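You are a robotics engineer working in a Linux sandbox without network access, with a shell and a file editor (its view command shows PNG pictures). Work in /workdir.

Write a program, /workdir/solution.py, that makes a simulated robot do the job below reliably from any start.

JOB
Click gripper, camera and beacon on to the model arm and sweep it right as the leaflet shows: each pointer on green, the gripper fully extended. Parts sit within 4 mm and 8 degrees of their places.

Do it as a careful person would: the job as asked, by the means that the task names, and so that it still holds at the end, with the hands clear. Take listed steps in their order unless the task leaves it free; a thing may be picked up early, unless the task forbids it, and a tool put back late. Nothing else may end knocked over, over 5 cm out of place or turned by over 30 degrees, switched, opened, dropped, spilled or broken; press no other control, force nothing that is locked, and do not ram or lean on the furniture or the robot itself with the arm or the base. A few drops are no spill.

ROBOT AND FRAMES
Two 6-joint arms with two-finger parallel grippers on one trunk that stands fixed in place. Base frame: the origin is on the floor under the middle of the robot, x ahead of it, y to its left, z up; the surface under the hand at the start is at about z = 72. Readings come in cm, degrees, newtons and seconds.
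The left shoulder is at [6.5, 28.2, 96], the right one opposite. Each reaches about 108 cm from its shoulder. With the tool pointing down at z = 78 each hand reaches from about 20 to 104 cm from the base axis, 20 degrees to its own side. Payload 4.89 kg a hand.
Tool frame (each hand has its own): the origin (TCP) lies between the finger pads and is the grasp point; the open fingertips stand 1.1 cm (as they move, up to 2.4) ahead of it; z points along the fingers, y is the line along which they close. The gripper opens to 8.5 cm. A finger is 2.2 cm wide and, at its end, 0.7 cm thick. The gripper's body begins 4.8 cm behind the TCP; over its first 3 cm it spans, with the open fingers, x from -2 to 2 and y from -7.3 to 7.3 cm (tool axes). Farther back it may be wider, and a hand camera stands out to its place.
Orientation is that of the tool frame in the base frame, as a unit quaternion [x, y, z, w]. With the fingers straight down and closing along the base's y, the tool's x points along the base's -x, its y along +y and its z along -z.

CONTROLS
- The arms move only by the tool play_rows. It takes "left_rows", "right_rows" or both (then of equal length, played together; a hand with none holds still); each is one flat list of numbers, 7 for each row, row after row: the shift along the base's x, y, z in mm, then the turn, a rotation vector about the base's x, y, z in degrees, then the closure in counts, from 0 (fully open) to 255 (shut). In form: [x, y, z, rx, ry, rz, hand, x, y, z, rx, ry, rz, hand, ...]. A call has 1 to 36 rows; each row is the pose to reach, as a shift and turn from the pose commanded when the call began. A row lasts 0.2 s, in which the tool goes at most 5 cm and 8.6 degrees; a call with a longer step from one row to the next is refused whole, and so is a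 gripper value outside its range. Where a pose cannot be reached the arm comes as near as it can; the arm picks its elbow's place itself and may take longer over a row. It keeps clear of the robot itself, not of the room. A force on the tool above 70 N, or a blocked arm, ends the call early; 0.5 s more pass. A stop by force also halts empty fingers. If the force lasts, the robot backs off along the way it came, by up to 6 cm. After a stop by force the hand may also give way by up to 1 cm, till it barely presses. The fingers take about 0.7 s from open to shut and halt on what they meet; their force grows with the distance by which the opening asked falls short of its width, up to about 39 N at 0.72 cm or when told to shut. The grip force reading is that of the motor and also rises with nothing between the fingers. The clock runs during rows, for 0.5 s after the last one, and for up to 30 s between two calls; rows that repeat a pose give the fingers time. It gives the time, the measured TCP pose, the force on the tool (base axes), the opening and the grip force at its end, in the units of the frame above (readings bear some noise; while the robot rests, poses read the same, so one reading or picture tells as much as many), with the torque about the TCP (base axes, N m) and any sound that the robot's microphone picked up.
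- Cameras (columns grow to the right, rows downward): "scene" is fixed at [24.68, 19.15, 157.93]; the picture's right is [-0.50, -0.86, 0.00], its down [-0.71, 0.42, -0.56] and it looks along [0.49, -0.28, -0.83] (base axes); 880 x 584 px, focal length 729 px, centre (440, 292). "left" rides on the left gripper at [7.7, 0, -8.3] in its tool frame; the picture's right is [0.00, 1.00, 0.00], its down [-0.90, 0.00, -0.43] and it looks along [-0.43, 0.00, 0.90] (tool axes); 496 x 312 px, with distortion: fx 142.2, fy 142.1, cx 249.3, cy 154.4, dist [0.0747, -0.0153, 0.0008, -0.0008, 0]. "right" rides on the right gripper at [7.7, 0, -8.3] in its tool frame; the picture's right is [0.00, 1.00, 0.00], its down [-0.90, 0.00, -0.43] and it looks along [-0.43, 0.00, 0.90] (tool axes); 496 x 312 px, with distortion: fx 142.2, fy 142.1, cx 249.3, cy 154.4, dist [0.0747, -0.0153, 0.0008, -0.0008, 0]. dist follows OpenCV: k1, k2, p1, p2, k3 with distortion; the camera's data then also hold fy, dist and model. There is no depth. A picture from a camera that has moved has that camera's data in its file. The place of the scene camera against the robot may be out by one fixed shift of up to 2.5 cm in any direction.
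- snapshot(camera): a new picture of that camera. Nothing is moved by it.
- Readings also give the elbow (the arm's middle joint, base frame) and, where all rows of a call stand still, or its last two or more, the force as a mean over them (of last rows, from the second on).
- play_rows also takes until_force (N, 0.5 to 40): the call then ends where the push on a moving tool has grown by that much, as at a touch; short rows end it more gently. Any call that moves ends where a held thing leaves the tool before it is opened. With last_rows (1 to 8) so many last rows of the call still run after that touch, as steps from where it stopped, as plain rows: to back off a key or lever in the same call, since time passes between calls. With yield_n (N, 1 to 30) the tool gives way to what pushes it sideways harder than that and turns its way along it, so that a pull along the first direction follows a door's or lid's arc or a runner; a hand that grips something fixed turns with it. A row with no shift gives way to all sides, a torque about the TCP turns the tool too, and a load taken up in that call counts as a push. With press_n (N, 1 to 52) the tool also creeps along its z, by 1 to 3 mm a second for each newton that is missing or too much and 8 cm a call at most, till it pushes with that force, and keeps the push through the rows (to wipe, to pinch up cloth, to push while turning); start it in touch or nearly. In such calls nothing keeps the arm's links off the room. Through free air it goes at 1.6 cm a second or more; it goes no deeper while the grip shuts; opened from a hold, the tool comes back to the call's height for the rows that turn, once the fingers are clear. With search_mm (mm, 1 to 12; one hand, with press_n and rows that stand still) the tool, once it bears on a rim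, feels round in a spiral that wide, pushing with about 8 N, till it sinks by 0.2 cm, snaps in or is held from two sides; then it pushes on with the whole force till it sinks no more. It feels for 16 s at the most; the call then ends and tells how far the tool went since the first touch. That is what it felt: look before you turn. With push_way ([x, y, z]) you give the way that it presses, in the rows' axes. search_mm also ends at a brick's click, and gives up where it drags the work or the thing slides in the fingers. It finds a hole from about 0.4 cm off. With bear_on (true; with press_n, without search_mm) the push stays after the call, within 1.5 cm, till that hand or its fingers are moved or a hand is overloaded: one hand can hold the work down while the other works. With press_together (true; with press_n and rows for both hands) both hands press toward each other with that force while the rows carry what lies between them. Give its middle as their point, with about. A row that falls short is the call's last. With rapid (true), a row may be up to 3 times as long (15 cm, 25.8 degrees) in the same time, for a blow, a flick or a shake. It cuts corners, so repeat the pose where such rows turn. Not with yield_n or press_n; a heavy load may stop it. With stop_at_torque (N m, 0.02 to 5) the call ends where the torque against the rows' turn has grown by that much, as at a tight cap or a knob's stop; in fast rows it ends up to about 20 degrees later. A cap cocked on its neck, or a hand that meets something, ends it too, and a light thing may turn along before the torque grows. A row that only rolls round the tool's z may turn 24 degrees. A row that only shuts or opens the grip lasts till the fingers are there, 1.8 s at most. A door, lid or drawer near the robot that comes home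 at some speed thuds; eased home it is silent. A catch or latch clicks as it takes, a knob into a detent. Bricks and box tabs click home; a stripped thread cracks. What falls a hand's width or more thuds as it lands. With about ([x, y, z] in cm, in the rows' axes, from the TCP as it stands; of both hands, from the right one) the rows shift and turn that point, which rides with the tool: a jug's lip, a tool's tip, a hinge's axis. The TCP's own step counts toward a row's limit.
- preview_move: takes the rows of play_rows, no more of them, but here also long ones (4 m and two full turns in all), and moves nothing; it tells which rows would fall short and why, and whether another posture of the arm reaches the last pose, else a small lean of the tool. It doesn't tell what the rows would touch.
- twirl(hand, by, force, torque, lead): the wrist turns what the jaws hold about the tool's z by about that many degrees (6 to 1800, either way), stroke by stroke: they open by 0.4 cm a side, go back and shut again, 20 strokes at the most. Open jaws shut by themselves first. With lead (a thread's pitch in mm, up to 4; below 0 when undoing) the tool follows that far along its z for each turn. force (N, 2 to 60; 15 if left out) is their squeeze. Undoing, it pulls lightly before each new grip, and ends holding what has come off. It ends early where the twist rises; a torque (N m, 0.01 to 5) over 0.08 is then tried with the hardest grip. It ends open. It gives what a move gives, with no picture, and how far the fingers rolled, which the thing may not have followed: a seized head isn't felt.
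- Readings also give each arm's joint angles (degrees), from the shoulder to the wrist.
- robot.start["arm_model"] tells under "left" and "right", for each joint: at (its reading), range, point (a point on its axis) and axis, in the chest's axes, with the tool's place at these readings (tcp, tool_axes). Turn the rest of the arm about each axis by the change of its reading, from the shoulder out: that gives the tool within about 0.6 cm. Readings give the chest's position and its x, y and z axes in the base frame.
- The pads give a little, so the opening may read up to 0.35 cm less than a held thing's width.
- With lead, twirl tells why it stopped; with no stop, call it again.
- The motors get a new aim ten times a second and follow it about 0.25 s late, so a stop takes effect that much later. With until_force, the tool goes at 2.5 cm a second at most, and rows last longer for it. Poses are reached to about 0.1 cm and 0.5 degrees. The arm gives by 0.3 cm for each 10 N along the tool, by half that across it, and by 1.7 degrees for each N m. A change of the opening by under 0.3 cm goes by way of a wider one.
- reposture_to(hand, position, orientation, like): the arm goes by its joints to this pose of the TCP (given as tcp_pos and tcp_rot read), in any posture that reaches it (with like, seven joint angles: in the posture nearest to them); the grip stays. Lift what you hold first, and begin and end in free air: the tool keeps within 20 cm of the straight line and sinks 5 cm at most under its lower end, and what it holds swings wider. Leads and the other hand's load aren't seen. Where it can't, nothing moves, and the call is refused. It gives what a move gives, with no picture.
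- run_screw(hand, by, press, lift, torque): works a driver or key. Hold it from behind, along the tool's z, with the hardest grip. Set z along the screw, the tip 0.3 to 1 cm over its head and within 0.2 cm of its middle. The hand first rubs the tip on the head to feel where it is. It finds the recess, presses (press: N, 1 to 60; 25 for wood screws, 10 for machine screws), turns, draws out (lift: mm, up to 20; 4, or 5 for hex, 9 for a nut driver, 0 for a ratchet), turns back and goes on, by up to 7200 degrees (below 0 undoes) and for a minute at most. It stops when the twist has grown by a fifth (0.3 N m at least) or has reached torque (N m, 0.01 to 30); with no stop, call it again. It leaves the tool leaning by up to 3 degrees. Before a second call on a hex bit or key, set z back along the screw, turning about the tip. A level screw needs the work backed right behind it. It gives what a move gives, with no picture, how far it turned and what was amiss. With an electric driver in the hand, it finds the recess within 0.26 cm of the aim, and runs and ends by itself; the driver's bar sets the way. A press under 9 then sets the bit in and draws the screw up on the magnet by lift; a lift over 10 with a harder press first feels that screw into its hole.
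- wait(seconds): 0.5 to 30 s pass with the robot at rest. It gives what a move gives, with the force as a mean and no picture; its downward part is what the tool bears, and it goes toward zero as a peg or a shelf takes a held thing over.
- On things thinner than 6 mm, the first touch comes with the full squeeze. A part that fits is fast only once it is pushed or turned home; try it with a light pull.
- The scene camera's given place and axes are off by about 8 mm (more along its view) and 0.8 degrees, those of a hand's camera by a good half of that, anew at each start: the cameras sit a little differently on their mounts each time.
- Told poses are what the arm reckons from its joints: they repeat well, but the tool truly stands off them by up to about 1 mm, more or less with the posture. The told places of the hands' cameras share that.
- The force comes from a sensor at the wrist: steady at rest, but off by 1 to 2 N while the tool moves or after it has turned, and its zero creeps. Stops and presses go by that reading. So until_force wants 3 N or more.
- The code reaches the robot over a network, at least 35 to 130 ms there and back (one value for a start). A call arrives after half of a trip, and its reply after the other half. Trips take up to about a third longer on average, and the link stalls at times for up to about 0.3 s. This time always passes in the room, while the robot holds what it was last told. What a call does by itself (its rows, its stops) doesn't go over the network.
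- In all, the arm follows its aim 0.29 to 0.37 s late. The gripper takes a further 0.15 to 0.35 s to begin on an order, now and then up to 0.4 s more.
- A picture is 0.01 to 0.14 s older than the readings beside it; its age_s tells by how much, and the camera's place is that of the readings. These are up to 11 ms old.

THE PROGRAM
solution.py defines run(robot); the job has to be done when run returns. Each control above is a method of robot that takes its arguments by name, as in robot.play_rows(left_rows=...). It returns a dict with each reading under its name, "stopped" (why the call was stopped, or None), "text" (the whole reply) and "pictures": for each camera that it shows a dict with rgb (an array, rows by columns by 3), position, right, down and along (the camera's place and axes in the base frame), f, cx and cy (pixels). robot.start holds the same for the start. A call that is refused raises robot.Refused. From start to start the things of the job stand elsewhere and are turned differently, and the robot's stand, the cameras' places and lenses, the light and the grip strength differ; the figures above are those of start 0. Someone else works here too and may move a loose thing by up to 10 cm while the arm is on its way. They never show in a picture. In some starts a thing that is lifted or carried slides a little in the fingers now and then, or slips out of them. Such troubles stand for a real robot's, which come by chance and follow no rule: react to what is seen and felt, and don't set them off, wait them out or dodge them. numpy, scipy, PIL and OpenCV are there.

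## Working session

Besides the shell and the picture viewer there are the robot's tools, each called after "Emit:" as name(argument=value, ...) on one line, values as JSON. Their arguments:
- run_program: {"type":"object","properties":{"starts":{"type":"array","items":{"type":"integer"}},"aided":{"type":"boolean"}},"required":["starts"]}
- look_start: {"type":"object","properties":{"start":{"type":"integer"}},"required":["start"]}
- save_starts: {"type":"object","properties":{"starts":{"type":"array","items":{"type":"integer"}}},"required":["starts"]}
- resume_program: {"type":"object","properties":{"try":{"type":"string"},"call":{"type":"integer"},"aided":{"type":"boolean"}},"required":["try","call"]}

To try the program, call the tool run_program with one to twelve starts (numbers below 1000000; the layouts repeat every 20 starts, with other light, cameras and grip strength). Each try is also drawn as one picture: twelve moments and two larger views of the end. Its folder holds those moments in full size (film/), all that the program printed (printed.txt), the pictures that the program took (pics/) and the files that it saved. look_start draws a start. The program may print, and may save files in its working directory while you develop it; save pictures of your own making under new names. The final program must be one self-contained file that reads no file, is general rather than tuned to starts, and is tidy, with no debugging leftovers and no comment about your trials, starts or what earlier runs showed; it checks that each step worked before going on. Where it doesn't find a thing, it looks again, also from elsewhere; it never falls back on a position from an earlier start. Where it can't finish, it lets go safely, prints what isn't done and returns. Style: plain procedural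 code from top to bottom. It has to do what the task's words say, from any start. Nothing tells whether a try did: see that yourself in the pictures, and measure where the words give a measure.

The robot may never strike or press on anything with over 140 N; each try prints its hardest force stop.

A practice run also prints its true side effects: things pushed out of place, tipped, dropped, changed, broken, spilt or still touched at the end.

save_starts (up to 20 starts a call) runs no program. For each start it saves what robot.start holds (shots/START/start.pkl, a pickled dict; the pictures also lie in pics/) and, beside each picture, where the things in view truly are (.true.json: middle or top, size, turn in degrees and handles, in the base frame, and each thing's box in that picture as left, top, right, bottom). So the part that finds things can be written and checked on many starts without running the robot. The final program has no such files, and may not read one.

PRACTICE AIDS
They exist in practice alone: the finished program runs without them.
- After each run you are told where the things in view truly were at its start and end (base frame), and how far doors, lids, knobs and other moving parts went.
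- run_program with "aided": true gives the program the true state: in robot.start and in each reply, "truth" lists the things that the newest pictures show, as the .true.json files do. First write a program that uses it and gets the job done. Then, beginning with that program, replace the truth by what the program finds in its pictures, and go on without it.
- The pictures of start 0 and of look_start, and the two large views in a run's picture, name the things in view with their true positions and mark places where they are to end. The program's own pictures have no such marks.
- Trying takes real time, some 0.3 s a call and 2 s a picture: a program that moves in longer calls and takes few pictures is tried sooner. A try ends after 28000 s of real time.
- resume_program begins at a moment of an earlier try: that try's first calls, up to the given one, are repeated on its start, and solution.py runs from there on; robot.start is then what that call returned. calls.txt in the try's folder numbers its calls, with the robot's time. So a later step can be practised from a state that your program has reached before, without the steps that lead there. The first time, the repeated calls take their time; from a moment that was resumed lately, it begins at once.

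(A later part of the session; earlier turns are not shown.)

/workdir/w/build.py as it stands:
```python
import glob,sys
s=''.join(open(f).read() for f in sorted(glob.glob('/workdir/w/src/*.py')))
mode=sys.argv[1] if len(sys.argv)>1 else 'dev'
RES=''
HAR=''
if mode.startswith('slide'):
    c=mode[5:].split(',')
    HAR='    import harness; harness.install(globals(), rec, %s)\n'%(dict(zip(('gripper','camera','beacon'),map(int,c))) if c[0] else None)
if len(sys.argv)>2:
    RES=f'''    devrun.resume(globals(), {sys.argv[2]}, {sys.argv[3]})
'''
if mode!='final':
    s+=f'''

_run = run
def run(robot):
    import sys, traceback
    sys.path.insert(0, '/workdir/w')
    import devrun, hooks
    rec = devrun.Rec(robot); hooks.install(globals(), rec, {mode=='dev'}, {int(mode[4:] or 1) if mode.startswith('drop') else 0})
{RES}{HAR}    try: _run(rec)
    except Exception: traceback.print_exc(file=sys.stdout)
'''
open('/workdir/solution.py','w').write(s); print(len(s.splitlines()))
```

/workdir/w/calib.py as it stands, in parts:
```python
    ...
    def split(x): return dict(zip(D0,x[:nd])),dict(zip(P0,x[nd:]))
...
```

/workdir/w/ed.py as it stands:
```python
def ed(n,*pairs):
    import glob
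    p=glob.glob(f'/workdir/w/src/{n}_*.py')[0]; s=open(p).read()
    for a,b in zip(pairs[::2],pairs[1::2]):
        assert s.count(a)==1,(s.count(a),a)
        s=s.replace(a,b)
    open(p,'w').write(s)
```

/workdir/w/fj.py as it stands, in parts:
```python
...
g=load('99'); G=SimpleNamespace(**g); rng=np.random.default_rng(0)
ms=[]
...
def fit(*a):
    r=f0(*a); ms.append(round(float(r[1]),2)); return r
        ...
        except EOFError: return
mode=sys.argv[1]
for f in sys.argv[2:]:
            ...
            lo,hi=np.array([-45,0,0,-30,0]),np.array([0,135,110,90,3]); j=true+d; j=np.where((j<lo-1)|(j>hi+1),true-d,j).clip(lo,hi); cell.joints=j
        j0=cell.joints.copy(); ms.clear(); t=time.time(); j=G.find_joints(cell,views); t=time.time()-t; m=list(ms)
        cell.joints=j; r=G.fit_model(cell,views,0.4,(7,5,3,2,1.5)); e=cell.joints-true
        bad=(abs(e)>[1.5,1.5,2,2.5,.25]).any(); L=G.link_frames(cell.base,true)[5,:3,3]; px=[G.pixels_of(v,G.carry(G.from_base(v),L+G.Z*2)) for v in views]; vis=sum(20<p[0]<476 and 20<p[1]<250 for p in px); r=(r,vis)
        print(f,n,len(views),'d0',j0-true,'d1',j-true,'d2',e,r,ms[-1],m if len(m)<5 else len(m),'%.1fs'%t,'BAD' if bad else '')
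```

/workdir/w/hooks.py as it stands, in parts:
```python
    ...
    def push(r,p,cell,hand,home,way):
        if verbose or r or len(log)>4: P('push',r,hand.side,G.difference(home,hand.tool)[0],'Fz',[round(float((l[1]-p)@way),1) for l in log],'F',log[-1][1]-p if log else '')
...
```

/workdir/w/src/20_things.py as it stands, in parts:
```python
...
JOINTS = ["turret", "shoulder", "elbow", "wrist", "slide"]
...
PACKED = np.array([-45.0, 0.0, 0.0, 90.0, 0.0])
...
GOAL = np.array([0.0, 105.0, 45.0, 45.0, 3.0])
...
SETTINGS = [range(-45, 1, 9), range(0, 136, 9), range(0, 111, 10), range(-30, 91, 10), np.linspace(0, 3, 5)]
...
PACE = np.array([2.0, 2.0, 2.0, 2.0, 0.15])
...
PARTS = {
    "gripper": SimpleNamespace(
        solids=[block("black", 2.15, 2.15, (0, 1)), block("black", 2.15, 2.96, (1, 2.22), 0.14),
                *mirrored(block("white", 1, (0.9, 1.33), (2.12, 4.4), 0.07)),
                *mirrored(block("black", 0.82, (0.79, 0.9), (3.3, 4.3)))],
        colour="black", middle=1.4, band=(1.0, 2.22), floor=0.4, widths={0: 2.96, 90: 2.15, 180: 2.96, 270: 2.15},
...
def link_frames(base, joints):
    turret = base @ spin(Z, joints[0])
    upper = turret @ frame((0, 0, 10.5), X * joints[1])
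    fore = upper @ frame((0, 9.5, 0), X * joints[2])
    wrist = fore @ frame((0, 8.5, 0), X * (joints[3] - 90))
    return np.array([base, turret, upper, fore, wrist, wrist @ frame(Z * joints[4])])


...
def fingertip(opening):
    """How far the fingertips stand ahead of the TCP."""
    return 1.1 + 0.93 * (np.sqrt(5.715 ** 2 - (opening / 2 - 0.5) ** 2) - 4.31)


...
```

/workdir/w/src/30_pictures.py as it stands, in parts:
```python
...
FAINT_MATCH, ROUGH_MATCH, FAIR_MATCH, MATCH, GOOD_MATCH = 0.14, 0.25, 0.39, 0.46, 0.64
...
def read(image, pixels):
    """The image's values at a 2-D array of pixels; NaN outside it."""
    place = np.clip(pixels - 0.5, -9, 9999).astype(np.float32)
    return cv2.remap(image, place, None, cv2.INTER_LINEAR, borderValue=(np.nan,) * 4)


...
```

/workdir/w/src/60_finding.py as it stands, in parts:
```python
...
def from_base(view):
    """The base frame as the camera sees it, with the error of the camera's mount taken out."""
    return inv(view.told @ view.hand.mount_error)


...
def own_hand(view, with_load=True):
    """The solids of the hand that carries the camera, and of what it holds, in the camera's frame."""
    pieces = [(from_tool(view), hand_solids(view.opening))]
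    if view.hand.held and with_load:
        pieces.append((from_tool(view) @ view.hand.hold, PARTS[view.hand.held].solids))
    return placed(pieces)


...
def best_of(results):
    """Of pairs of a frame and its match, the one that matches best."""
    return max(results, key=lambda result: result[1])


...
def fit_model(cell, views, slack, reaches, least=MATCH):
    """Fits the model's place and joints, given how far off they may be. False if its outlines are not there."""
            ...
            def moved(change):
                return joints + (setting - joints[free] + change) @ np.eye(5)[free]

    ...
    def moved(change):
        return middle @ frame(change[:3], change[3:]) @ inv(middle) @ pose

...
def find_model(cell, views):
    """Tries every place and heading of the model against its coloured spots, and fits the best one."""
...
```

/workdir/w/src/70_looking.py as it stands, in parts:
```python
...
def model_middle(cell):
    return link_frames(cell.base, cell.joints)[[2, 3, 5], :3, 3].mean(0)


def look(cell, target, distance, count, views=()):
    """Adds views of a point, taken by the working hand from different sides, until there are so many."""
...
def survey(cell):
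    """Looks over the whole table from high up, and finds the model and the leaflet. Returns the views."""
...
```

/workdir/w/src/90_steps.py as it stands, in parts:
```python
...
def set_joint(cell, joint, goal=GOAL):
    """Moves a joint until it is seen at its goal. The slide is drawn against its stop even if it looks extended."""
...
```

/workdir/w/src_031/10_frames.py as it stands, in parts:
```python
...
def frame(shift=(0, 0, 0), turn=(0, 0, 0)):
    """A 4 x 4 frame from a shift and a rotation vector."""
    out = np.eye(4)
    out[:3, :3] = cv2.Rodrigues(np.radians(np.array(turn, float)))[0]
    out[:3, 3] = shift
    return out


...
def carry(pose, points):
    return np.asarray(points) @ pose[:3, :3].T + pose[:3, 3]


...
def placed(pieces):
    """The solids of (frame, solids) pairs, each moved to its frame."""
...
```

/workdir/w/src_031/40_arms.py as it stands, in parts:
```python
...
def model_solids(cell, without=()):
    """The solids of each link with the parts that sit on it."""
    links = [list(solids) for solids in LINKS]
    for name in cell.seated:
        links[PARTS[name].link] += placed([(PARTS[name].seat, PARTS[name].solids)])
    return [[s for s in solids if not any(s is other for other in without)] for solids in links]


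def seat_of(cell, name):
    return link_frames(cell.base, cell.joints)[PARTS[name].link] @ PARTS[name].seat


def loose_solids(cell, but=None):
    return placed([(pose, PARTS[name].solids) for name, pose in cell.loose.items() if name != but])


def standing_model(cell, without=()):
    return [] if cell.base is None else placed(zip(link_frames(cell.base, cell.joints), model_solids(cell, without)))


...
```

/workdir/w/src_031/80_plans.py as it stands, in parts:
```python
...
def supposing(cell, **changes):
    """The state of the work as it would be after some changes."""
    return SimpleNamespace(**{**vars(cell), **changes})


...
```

```bash
cd /workdir/w; export OMP_NUM_THREADS=1 OPENBLAS_NUM_THREADS=1; python - <<'E'
import re,glob
p=glob.glob('src/60_*')[0]; s=open(p).read()
a=s.index('def find_joints'); b=s.index('def fit_mount')
s=s[:a]+'''def fit_link(cell, views, link, joints, free):
    """Fits the turret and some free joints to one link's dial or collar. Returns the joints and the match."""
    marks = [body for body in model_solids(cell)[link] if body.colour == "blue" or link == 5]
    rest = standing_model(supposing(cell, joints=joints), marks) + loose_solids(cell)
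    turning = np.eye(5)[sorted({0, *free})] * PACE

    def frames_at(change, view):
        return [from_base(view) @ frame(change[:3]) @ link_frames(cell.base, joints + change[3:] @ turning)[link]]

    backdrops = [own_hand(view) + placed([(from_base(view), rest)]) for view in views]
    change, match = fit(views, [marks], frames_at, backdrops, [0.1] * 3 + [2] * len(turning), (7, 5, 3, 2))
    return joints + change[3:] @ turning, match


def find_joints(cell, views):
    """The joints, from the base outward. Where a link is not clearly in its place, all settings are tried for it."""
    joints = cell.joints
    for link, free in ((2, [0]), (3, [1]), (4, [2]), (5, [3, 4])):
        found, match = fit_link(cell, views, link, joints, free)
        if match < GOOD_MATCH:
            others = [fit_link(cell, views, link, np.array(setting), free)
                      for setting in product(*(SETTINGS[k] if k in free else [joints[k]] for k in range(5)))]
            found, match = best_of([(found, max(match + 0.06, FAIR_MATCH)), *others])
        joints = found
    return joints


'''+s[b:]
open(p,'w').write(s)
E
sed -i "s/r=(r,vis)/r=(bool(r),int(vis))/" fj.py
(python fj.py push lm_26_4*.pkl > o1.txt &  python fj.py push lm_26_5*.pkl > o2.txt; wait); cat o1.txt o2.txt | wc -l; grep -h BAD o1.txt o2.txt | grep -v ", 0)" | cut -c1-200;  (python fj.py none lm_26_4*.pkl lm_31_0.pkl > p1.txt &  python fj.py none lm_26_5*.pkl lm_31_[156]*.pkl > p2.txt; wait); cat p1.txt p2.txt | wc -l; grep -h BAD p1.txt p2.txt | cut -c1-200; cat p1.txt p2.txt | grep -o "[0-9.]*s " | tr -d s | awk '{s+=$1} END {print s/NR}'
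```

```text
122
lm_26_42.pkl 121 3 d0 [ 0.    0.04 17.98  0.    0.  ] d1 [ 0.07 -0.19 17.98  0.    0.  ] d2 [-0.01  0.03 17.92  0.    0.  ] (True, 1) 0.71 81 1.5s BAD
lm_26_44.pkl 218 3 d0 [0.   0.   0.   0.   2.92] d1 [-0.17 -0.22  0.6   2.95  0.57] d2 [-0.04 -0.02  0.    0.18  0.5 ] (True, 3) 0.82 69 9.2s BAD
lm_26_46.pkl 125 3 d0 [  0.29   0.43   0.   -34.82   0.  ] d1 [  0.4    0.3   -0.31 -34.82   0.  ] d2 [  0.01   0.02   0.46 -34.84   0.  ] (True, 1) 0.78 81 3.0s BAD
lm_26_52.pkl 130 3 d0 [ 0.02  0.36 17.98  0.    0.  ] d1 [ 0.43 -0.11 17.98  0.    0.  ] d2 [-0.   -0.01 18.33  0.    0.  ] (True, 1) 0.77 81 2.0s BAD
lm_26_53.pkl 123 3 d0 [ 0.1  22.08  0.    0.    1.84] d1 [0.29 0.44 0.   0.   1.84] d2 [0.   0.   0.06 0.   1.84] (True, 1) 0.72 97 4.3s BAD
Still running in the background as job /tmp/bash_jobs.1000/2f5d12241f5d (pid 10369).
```

```bash
cd /workdir/w; tail -n +7 /tmp/bash_jobs.1000/2f5d12241f5d/stdout; grep "26_44" p1.txt | cut -c1-200
```

```text
153
lm_31_0.pkl 78 2 d0 [-0.23  0.05 -0.49 -0.31 -2.87] d1 [ 0.04  0.11 -0.88 -7.95 -0.82] d2 [-0.06 -0.16  0.62 -4.33 -0.54] (True, 2) 0.78 69 1.4s BAD
lm_31_0.pkl 165 3 d0 [ 0.56 -0.36 -0.23  0.96 -0.19] d1 [-0.63 -0.14  0.6   0.21  0.18] d2 [-0.13  0.32 -0.6   0.61  0.28] (True, 3) 0.6 81 4.4s BAD
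lm_26_55.pkl 180 3 d0 [-0.2   0.17  1.87 -6.39 -0.11] d1 [-0.36 -0.27  0.33 -5.13 -0.26] d2 [-0.28  0.15 -0.11 -4.97 -0.15] (True, 3) 0.53 69 8.2s BAD
lm_31_10.pkl 82 2 d0 [-16.37  -0.23 -20.4    1.2    0.13] d1 [-16.21  -0.08  -0.08  -0.26   0.03] d2 [-16.02  -0.27   0.19   0.29   0.02] (True, 2) 0.76 81 1.8s BAD
lm_31_10.pkl 259 3 d0 [-16.41  -0.12  -1.68  -1.24   0.37] d1 [-16.29  -0.03  -0.13   1.4    0.36] d2 [-16.04   0.24  -0.54   0.17   0.32] (True, 3) 0.54 69 3.7s BAD
lm_31_10.pkl 290 3 d0 [-13.7   -0.13  -0.34   0.18   0.22] d1 [-15.91   0.01  -0.1    1.07   0.09] d2 [-15.77   0.06   0.04   0.29   0.06] (True, 3) 0.75 69 2.3s BAD
lm_31_5.pkl 82 2 d0 [-10.28  -0.17   0.    -0.3   -0.12] d1 [-10.15  -0.15  -0.14  -0.32  -0.23] d2 [-10.7   -0.46   0.34  -0.44  -0.29] (True, 2) 0.72 81 2.0s BAD
lm_31_5.pkl 97 3 d0 [-11.12  -0.44  -2.5   -0.33  -0.27] d1 [-10.79  -0.43  -0.03   0.59   0.06] d2 [-11.08  -0.39   0.18  -0.07   0.1 ] (True, 3) 0.72 69 2.4s BAD
lm_31_5.pkl 126 3 d0 [-11.03  -0.34   0.09   0.17   0.09] d1 [-10.74  -0.12  -0.31   0.32  -0.03] d2 [-11.15  -0.16  -0.22   0.23   0.07] (True, 3) 0.74 69 5.3s BAD
lm_31_5.pkl 157 3 d0 [-11.17  -0.16  -0.3    0.6    0.07] d1 [-11.22   0.54  -1.39   0.62  -0.07] d2 [-11.21  -0.18  -0.07  -0.04  -0.04] (True, 3) 0.73 69 4.9s BAD
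lm_31_5.pkl 174 2 d0 [-11.13  -0.29   0.08  -0.09  -0.03] d1 [-11.11  -1.34   0.95   0.6    0.11] d2 [-11.21  -0.54   0.5    0.41   0.1 ] (True, 2) 0.78 [0.85, 0.83, 0.73, 0.74] 0.1s BAD
lm_31_5.pkl 205 3 d0 [-11.26  -0.27   0.17   3.14   0.09] d1 [-11.17   0.69  -1.23   0.59  -0.06] d2 [-11.5   -0.23   0.16  -0.32  -0.02] (True, 3) 0.74 69 5.6s BAD
lm_31_5.pkl 221 2 d0 [-11.41  -0.35   0.3   -0.32  -0.  ] d1 [-11.54  -1.24   0.97   0.83   0.1 ] d2 [-11.45  -0.17   0.19   0.37   0.08] (True, 2) 0.79 32 0.8s BAD
lm_31_5.pkl 237 3 d0 [-11.43  -0.18  -0.1    4.5    0.09] d1 [-11.39   0.22  -0.5    0.36  -0.  ] d2 [-11.38  -0.25   0.21   0.2    0.04] (True, 3) 0.77 69 5.2s BAD
lm_31_5.pkl 268 3 d0 [-11.49  -0.14   0.17   2.2    0.06] d1 [-11.64   0.59  -1.12   0.49   0.01] d2 [-12.02  -0.29   0.07  -0.04   0.  ] (True, 3) 0.75 [0.67, 0.75, 0.72, 0.68] 0.3s BAD
lm_31_5.pkl 285 2 d0 [-11.82  -0.4    0.21  -0.07   0.  ] d1 [-11.81  -1.14   0.64   0.62   0.07] d2 [-11.79  -0.51   0.33   0.56   0.09] (True, 2) 0.77 [0.81, 0.83, 0.75, 0.71] 0.2s BAD
2.89281
lm_26_44.pkl 62 3 d0 [-0.19 -0.28  0.31  0.23  0.02] d1 [-0.   -0.36  0.83 -0.45  0.01] d2 [ 0.01 -0.    0.06 -0.06 -0.  ] (True, 3) 0.83 [0.75, 0.82, 0.65, 0.67] 0.3s 
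lm_26_44.pkl 92 3 d0 [-0.11  0.44 -0.96  0.31  0.04] d1 [ 0.02  0.44 -0.83  0.31  0.03] d2 [ 0.   -0.    0.01  0.    0.  ] (True, 3) 0.78 22 1.4s 
lm_26_44.pkl 124 3 d0 [ 0.17 -0.14  0.63 -0.76  0.07] d1 [ 0.24 -0.28  0.34 -0.31  0.  ] d2 [ 0.    0.    0.04  0.04 -0.01] (True, 1) 0.69 97 5.8s 
lm_26_44.pkl 140 3 d0 [ 0.3  -0.42 -0.17  0.88 -0.04] d1 [-0.    0.39 -0.78  0.19  0.04] d2 [ 0.    0.03 -0.07  0.04  0.01] (True, 3) 0.81 [0.68, 0.73, 0.73, 0.76] 0.3s 
lm_26_44.pkl 160 3 d0 [-0.06 -0.21  1.16  0.23  0.03] d1 [ 0.39  0.64 -1.26  0.65  0.01] d2 [ 0.02  0.08 -0.11  0.05  0.  ] (True, 3) 0.71 87 7.5s 
lm_26_44.pkl 179 3 d0 [ 0.09  0.14  1.62 -7.01 -0.12] d1 [ 0.06  0.1  -0.42  0.6  -0.04] d2 [ 0.03  0.1  -0.27  0.25  0.01] (True, 3) 0.83 69 7.2s 
lm_26_44.pkl 218 3 d0 [ 2.86  2.06  0.26 -0.38 -0.02] d1 [-0.25 -0.26  0.65 -0.   -0.01] d2 [-0.05 -0.01  0.02  0.01  0.  ] (True, 3) 0.82 69 6.6s 
lm_26_44.pkl 236 3 d0 [ 0.33 -0.99 -0.1   0.82  0.53] d1 [-0.06 -0.16  0.15 -0.15 -0.06] d2 [-0.01  0.01  0.01 -0.05 -0.01] (True, 3) 0.87 69 5.5s 
lm_26_44.pkl 240 2 d0 [ 0.03 -0.21  0.1  -0.23 -0.05] d1 [ 0.25 -0.69  0.74 -0.34  0.04] d2 [-0.   -0.04  0.1  -0.07  0.  ] (True, 2) 0.75 [0.66, 0.73, 0.67, 0.73] 0.2s 
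lm_26_44.pkl 244 2 d0 [-0.06  0.35 -0.2   0.16  0.03] d1 [ 0.11  0.3   0.28 -0.54 -0.05] d2 [ 0.   -0.01  0.07 -0.1  -0.01] (True, 2) 0.86 [0.66, 0.71, 0.8, 0.77] 0.2s 
lm_26_44.pkl 248 2 d0 [-0.77 -0.09  0.    0.    0.  ] d1 [-0.56 -0.09  0.    0.    0.  ] d2 [ 0.03 -0.    0.    0.    0.  ] (True, 0) 0.84 103 5.1s 
lm_26_44.pkl 258 4 d0 [ 0.65  0.1  -0.03  0.36 -0.02] d1 [-0.08  0.    0.3  -0.23 -0.03] d2 [-0.01 -0.01  0.01 -0.01 -0.  ] (True, 4) 0.83 [0.74, 0.87, 0.81, 0.74] 0.3s 
```

```bash
cd /workdir/w; export OMP_NUM_THREADS=1 OPENBLAS_NUM_THREADS=1; python - <<'E'
from ed import ed
ed('60','''    """Fits the model's place and joints, given how far off they may be. False if its outlines are not there."""''',
'''    """Fits the model's place and joints, given how far off they may be. Returns the match; 0 if it is too poor."""''',
'''        cell.table = cell.base[2, 3]
    return match > least
''','''        cell.table = cell.base[2, 3]
    return match if match > least else 0
''',
'''            found, match = best_of([(found, max(match + 0.06, FAIR_MATCH)), *others])
        joints = found
    return joints
''','''            found, match = best_of([(found, max(match, FAIR_MATCH)), *others])
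        joints = found
    return joints


def measure_model(cell, views, least=MATCH):
    """Fits the model as it is thought to stand, and as it would if its arm had been pushed. False if neither matches."""
    match = fit_model(cell, views, 0.4, (7, 5, 3, 2, 1.5), least)
    pushed = supposing(cell, joints=find_joints(cell, views))
    if fit_model(pushed, views, 0.4, (7, 5, 3, 2, 1.5), max(match, least) + 0.015):
        cell.base, cell.joints, cell.table = pushed.base, pushed.joints, pushed.table
        return True
    return match > 0
''','''        if match < GOOD_MATCH:
            others''','''        if match < THR:
            others''')
E
python - <<'E'
s=open('fj.py').read()
s=s.replace("j=G.find_joints(cell,views); t=time.time()-t; m=list(ms)","r=G.measure_model(cell,views); j=cell.joints; t=time.time()-t; m=list(ms)").replace("cell.joints=j; r=G.fit_model(cell,views,0.4,(7,5,3,2,1.5)); ","").replace("ms[-1],m","ms[0],ms[-1],m").replace("'d1',j-true,","").replace("mode=sys.argv[1]","mode,thr=sys.argv[1].split(','); g['THR']=float(thr)")
open('fj.py','w').write(s)
E
(python fj.py push,0.46 lm_26_*.pkl > o1.txt &  python fj.py push,0.64 lm_26_*.pkl > o2.txt; wait); for f in o1 o2; do wc -l $f.txt; grep -h BAD $f.txt | grep -v ", [01])" | cut -c1-200;  grep -o "[0-9.]*s " $f.txt| tr -d s | awk '{s+=$1} END {print s/NR}'; done
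```

```text
122 o1.txt
3.26639
122 o2.txt
4.06148
```

```bash
cd /workdir/w; export OMP_NUM_THREADS=1 OPENBLAS_NUM_THREADS=1; python - <<'E'
from ed import ed
ed('60','match < THR','match < MATCH','Where a link is not clearly in its place','Where a link is not seen in its place')
E
(python fj.py none,0 lm_26_4*.pkl lm_31_0.pkl > p1.txt &  python fj.py none,0 lm_26_5*.pkl lm_31_6.pkl > p2.txt; wait); cat p1.txt p2.txt | wc -l; grep -h BAD p1.txt p2.txt | cut -c1-200; cat p1.txt p2.txt | grep -o "[0-9.]*s " | tr -d s | awk '{s+=$1} END {print s/NR}'; cat p1.txt p2.txt | awk '{print}' | grep -o "(True, [0-9]) [0-9.]* [0-9.]*" | awk '$4>$3+0.014' | wc -l
```

```text
136
lm_31_0.pkl 78 2 d0 [-0.23  0.05 -0.49 -0.31 -2.87] d2 [-0.07 -0.18  0.66 -4.26 -0.53] (True, 2) 0.75 0.78 71 1.4s BAD
lm_31_0.pkl 165 3 d0 [ 0.56 -0.36 -0.23  0.96 -0.19] d2 [-0.12  0.3  -0.5   0.5   0.27] (True, 3) 0.58 0.6 71 3.4s BAD
0.753676
5
```

```bash
cd /workdir/w; export OMP_NUM_THREADS=1 OPENBLAS_NUM_THREADS=1; python - <<'E'
from ed import ed
ed('70','''    """Measures the model anew with the working hand, and searches for it if it has been moved."""
    for attempt in range(3):
        views = look(cell, model_middle(cell), 20, count, views)
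        if fit_model(cell, views, 0.4, (7, 5, 3, 2, 1.5)):
            return views
        if attempt or not views or not find_model(cell, views):
            survey(cell)
        views = ()
''','''    """Measures the model anew with the working hand; if that fails, from more sides, and after a search from high up."""
    for attempt in range(4):
        if attempt > 1:
            survey(cell)
        views = look(cell, model_middle(cell), 20, count, views)
        if measure_model(cell, views):
            return views
        views, count = (), 4
''')
ed('60','def measure_model(cell, views, least=MATCH):','def measure_model(cell, views):','match = fit_model(cell, views, 0.4, (7, 5, 3, 2, 1.5), least)','match = fit_model(cell, views, 0.4, (7, 5, 3, 2, 1.5))','max(match, least) + 0.015','max(match + 0.015, MATCH)')
ed('50','''            name = min(names, key=lambda name: (name != hand.held, norm((seat_of(cell, name) - hand.tool)[:3, 3])))
            cell.latched[name] = sound == "snap"
''','''            tips = carry(hand.tool, Z * fingertip(hand.opening))
            gaps = {name: norm(carry(seat_of(cell, name), Z * PARTS[name].middle) - tips) for name in names}
            cell.latched[hand.held if hand.held in names else min(gaps, key=gaps.get)] = sound == "snap"
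''')
ed('80','''(1 if joint == "slide" else np.sign(goal - now))''','''np.sign(goal - (GOAL[index] / 2 if joint == "slide" else now))''')
ed('90','''    """Brings the model's arm back on to its stops, where it does not give way to a push."""
    for joint in ("shoulder", "wrist", "elbow"):
        set_joint(cell, joint, PACKED)
''','''    """Brings the model's arm back on to its stops, where it does not give way to a push, and the slide out of the way."""
    for joint in ("shoulder", "wrist", "elbow"):
        set_joint(cell, joint, PACKED)
    if cell.joints[-1] > 0.6:
        set_joint(cell, "slide", PACKED)
''','The slide is drawn against its stop even if it looks extended.','The slide is drawn against its stop even if it seems to be there.')
E
cat dry.py | head -80; python dry.py plain 5 1
```

```text
"""kinematic dry run of the whole program with perfect perception"""
from rp import *
import pickle,time,sys,traceback
from plan_test import setup,g,G
from scipy.spatial.transform import Rotation as R
cases=[]
def install(cell,log):
    def follow(cell,hand,tools,**k):
        tools=list(tools); log['rows']+=len(tools)+1; log['calls']+=1+len(tools)//26
        hand.aim=hand.tool=tools[-1]; op=8.53-0.0336*hand.closure
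        hand.opening=max(op,log.get('w',0)) if hand.closure>250 else op
        cell.reply={'heard':'snap' if hand.held and np.linalg.norm((hand.tool@hand.hold-G.seat_of(cell,hand.held))[:3,3])<.3 else None,'stopped':None}; G.listen(cell,hand)
        if (G.posture(hand.arm,np.array(tools))[:,2]==0).any(): log['o']+=' UNREACH '
        return True
    g['follow']=follow
    def snap(cell,hand): log['calls']+=1; return SimpleNamespace(told=hand.tool@hand.mount)
    g['snapshot']=snap
    g['fit_model']=lambda *a:True
    def mount(cell,hand,v): hand.calibrated=True; return True
    g['fit_mount']=mount
    g['fit_part']=lambda cell,name,pose,*a:(pose,.8)
    g['fit_hold']=lambda *a:None
    g['find_spots']=lambda cell,name,v:[cell.loose[name][:3,3]]
    g['fit_resting']=lambda cell,name,s,v:(cell.loose[name],.8)
    g['find_model']=lambda *a:True
    g['find_leaflet']=lambda *a:None
    g['take_stock']=lambda cell:(G.park(cell,cell.hands['right']),G.survey(cell))
    def spots(cell,name):
        pts=np.array([(x,y,72.) for x in range(54,84,2) for y in range(-20,31,2)])
        gaps=G.least_gap(pts[:,None]+G.Z*1.1,3,G.standing_model(cell)+G.loose_solids(cell,name)+cell.leaflet)
        sc=np.minimum(gaps,3.5)-np.linalg.norm(pts[:,:2]-G.carry(cell.base,G.BESIDE)[:2],axis=1)/6; out=[]
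        for _ in range(5):
            out.append(pts[sc.argmax()]); sc[np.linalg.norm(pts-out[-1],axis=1)<7]=-99
        return out
    g['free_spots']=spots
    def pick(cell,n,pl):
        log['w']=pl.width; r=G.pick_up(cell,n,pl); log['o']+=f"{n[0]}{pl.hand.side[0]}{np.degrees(np.arccos(-pl.grasp[2,2])):.0f}{'' if r else '!'} "; return r
    g['pick_up']=pick
    def stroke(cell,j,pl):
        log['w']=pl.width; j0=cell.joints; G.stroke(cell,j,pl); cell.joints=cell.joints if cell.joints is j0 else np.where(np.arange(5)==G.JOINTS.index(j),pl.end-(G.OVERRUN*np.sign(pl.end-j0))[G.JOINTS.index(j)],cell.joints); log['o']+=f"{j[:2]}{pl.hand.side[0]}>{pl.end:.0f} "
    g['stroke']=stroke
    def shift(cell,n):
        log['w']=2; r=G.shift_part(cell,n); log['o']+='SHIFT ' if r else 'noshift '; return r
    g['shift_part']=shift
    def route(cell,hand,goal,m):
        t=time.process_time(); r=G.route(cell,hand,goal,m); t=time.process_time()-t; log['rt']+=t
        if r and hand.held: log['o']+='(z%.0f/%d) '%(max(x[2,3] for x in r),len(r))
        if t>1 or (r is None and m<1):
            log['o']+=f"[{'FAIL' if r is None else 'slow'} {t:.1f} m{m}] "
            cases.append((log['s'],G.obstacles(cell)+hand.neighbour,G.load_balls(hand),hand.arm,hand.aim,goal))
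        return r
    g['route']=route
if __name__=='__main__':
  mode=sys.argv[1]
  for s in map(int,sys.argv[2:]):
    cell=setup(s%20); log=dict(rows=0,calls=0,o='',rt=0,s=s); install(cell,log); t=time.process_time(); rng=np.random.default_rng(s); cell.random=np.random.default_rng(s)
    if mode=='one':
        names=list(G.PARTS); k=rng.choice([0,0,1,1,2]); cell.seated=names[:k]; cell.latched.update(dict.fromkeys(cell.seated,True))
        for n in cell.seated: del cell.loose[n]
    if mode!='plain':
        for n in G.PARTS if mode=='drop' else [names[k]]:
            while True:
                c=cell.loose[n][:3,3] if rng.random()<.4 else G.seat_of(cell,n)[:3,3]
                spot=np.r_[c[:2]+rng.normal(0,4,2),72]; ps=G.resting_poses(n,spot,rng.choice([0,90,90,90,90,180] if n!='beacon' else [0,90,90]))
                p=ps[rng.integers(len(ps))]
                if abs(p[2,2])<.5 and min(abs(p[2,0]),abs(p[2,1]))>.3: continue
                if G.least_gap(G.carry(p,G.corners_of(n)),0,G.standing_model(cell)+G.loose_solids(cell,n)+cell.leaflet)>.05: break
            cell.loose[n]=p; log['o']+=f"{n[0]}@{(p[:2,3]-cell.base[:2,3]).round()}/{np.degrees(np.arccos(p[2,2])):.0f} "
    try:
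        if mode=='one': g['take_stock'](cell); g['click_on'](cell,names[k])
        else: g['work'](cell); g['clear_hands'](cell)
    except G.Stuck as e: log['o']+='STUCK '+str(e)
    print(s,log['o'],len(G.undone(cell)),'rows',log['rows'],'calls',log['calls'],'cpu %.0f route %.0f'%(time.process_time()-t,log['rt']),flush=True)
    pickle.dump(cases,open(f'cases_{mode}_{sys.argv[2]}.pkl','wb'))Traceback (most recent call last):
  File "/workdir/w/dry.py", line 71, in <module>
    else: g['work'](cell); g['clear_hands'](cell)
          ~~~~~~~~~^^^^^^
  File "/workdir/w/src/90_steps.py", line 360, in work
    click_on(cell, name)
    ~~~~~~~~^^^^^^^^^^^^
  File "/workdir/w/src/90_steps.py", line 268, in click_on
    check_seat(cell, name, look_at_model(cell, views))
                           ~~~~~~~~~~~~~^^^^^^^^^^^^^
  File "/workdir/w/src/70_looking.py", line 73, in look_at_model
    if measure_model(cell, views):
       ~~~~~~~~~~~~~^^^^^^^^^^^^^
  File "/workdir/w/src/60_finding.py", line 118, in measure_model
    pushed = supposing(cell, joints=find_joints(cell, views))
                                    ~~~~~~~~~~~^^^^^^^^^^^^^
  File "/workdir/w/src/60_finding.py", line 106, in find_joints
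    found, match = fit_link(cell, views, link, joints, free)
                   ~~~~~~~~^^^^^^^^^^^^^^^^^^^^^^^^^^^^^^^^^
  File "/workdir/w/src/60_finding.py", line 97, in fit_link
    backdrops = [own_hand(view) + placed([(from_base(view), rest)]) for view in views]
                 ~~~~~~~~^^^^^^
  File "/workdir/w/src/60_finding.py", line 24, in own_hand
    pieces = [(from_tool(view), hand_solids(view.opening))]
               ~~~~~~~~~^^^^^^
  File "/workdir/w/src/60_finding.py", line 19, in from_tool
    return inv(view.hand.mount @ view.hand.mount_error)
               ^^^^^^^^^
AttributeError: 'types.SimpleNamespace' object has no attribute 'hand'
```

```bash
cd /workdir/w; export OMP_NUM_THREADS=1 OPENBLAS_NUM_THREADS=1; python - <<'E'
s=open('dry.py').read()
s=s.replace("    g['fit_model']=lambda *a:True\n","    g['fit_model']=g['measure_model']=lambda *a:True\n")
s=s.replace("    if mode!='plain':\n","    if mode=='slid':\n        cell.seated=['gripper']; cell.latched['gripper']=True; del cell.loose['gripper']; cell.joints=cell.joints+[0,0,0,0,rng.choice([1.3,3])]\n    elif mode!='plain':\n")
s=s.replace("pl.end-(G.OVERRUN*np.sign(pl.end-j0))[G.JOINTS.index(j)]","pl.end-(G.OVERRUN*np.sign(pl.end-j0))[G.JOINTS.index(j)]")
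open('dry.py','w').write(s)
E
(python dry.py slid 0 1 2 3 4 5 6 7 8 9 > o1.txt & python dry.py slid 10 11 12 13 14 15 16 17 18 19 > o2.txt; wait); cat o1.txt o2.txt
```

```text
0 sll>-1 cl12 (z100/19) bl4 (z81/14) tul>0 ell>48 wrl>40 shr>106 slr>4  0 rows 1974 calls 225 cpu 16 route 6
1 sll>-1 cl4 (z91/46) bl4 (z90/19) tul>0 ell>48 wrl>40 shl>58 [slow 1.1 m0.1] shl>106 slr>4  0 rows 2357 calls 252 cpu 14 route 9
2 sll>-1 cl12 (z96/29) bl4 (z81/9) tul>0 ell>48 wrl>40 shr>106 slr>4  0 rows 1942 calls 226 cpu 13 route 6
3 sll>-1 cl12 (z92/57) bl4 (z86/32) tul>0 ell>48 wrl>40 shr>106 slr>4  0 rows 1994 calls 230 cpu 17 route 6
4 sll>-1 cl12 (z93/36) bl4 (z81/14) tul>0 ell>48 wrl>40 shr>106 slr>4  0 rows 2006 calls 223 cpu 17 route 7
5 sll>-1 cl12 (z97/26) bl4 (z81/20) tul>0 ell>48 wrl>40 shr>106 slr>4  0 rows 1887 calls 222 cpu 14 route 5
6 sll>-1 cl12 (z92/42) bl4 (z90/25) tul>0 ell>48 wrl>40 shr>106 slr>4  0 rows 1982 calls 226 cpu 13 route 5
7 sll>-1 cl4 (z91/21) bl4 (z85/19) tul>0 ell>48 wrl>40 shr>106 slr>4  0 rows 2026 calls 233 cpu 17 route 7
8 sll>-1 cl4 (z91/25) bl4 (z81/16) tul>0 ell>48 wrl>40 shr>106 slr>4  0 rows 1934 calls 224 cpu 14 route 5
9 sll>-1 cl12 (z92/46) bl4 (z88/22) tul>0 ell>48 wrl>40 [slow 1.1 m0.1] shr>106 slr>4  0 rows 2007 calls 227 cpu 19 route 7
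10 sll>-1 cl12 (z98/20) bl4 (z81/30) tul>0 ell>48 wrl>40 shr>106 slr>4  0 rows 1872 calls 223 cpu 13 route 5
11 sll>-1 cr4 (z93/18) bl4 (z81/16) tul>0 ell>48 wrl>40 shr>106 slr>4  0 rows 2087 calls 231 cpu 16 route 6
12 sll>-1 cl4 (z95/24) bl4 (z81/21) tul>0 ell>48 wrl>40 shl>58 shl>106 slr>4  0 rows 2334 calls 252 cpu 16 route 9
13 sll>-1 cl8 (z94/39) bl4 (z81/21) tul>0 ell>48 wrl>40 shl>58 shl>106 slr>4  0 rows 2180 calls 243 cpu 17 route 8
14 sll>-1 cl0 (z99/46) bl4 (z81/12) tul>0 ell>48 wrl>40 shr>106 slr>4  0 rows 2070 calls 229 cpu 13 route 7
15 sll>-1 cl0 (z98/61) bl4 (z83/24) tul>0 ell>48 wrl>40 shr>106 slr>4  0 rows 2055 calls 230 cpu 16 route 7
16 sll>-1 cl12 (z92/50) bl4 (z81/22) tul>0 ell>48 wrl>40 shr>106 slr>4  0 rows 1985 calls 225 cpu 13 route 5
17 sll>-1 cl12 (z95/18) bl60 (z84/62) tul>0 ell>48 wrl>40 shr>106 slr>4  0 rows 1987 calls 227 cpu 15 route 6
18 sll>-1 cl12 (z106/40) bl4 (z81/13) tul>0 ell>48 wrl>40 shr>106 slr>4  0 rows 2087 calls 234 cpu 16 route 7
19 slr>-1 cr12 (z97/43) bl4 (z83/28) tul>0 elr>48 wrr>40 shr>106 slr>4  0 rows 2139 calls 234 cpu 16 route 7
```

```bash
cd /workdir/w; rm -rf src_032; cp -r src src_032; python build.py slide2,2,0
```

```text
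1667
```

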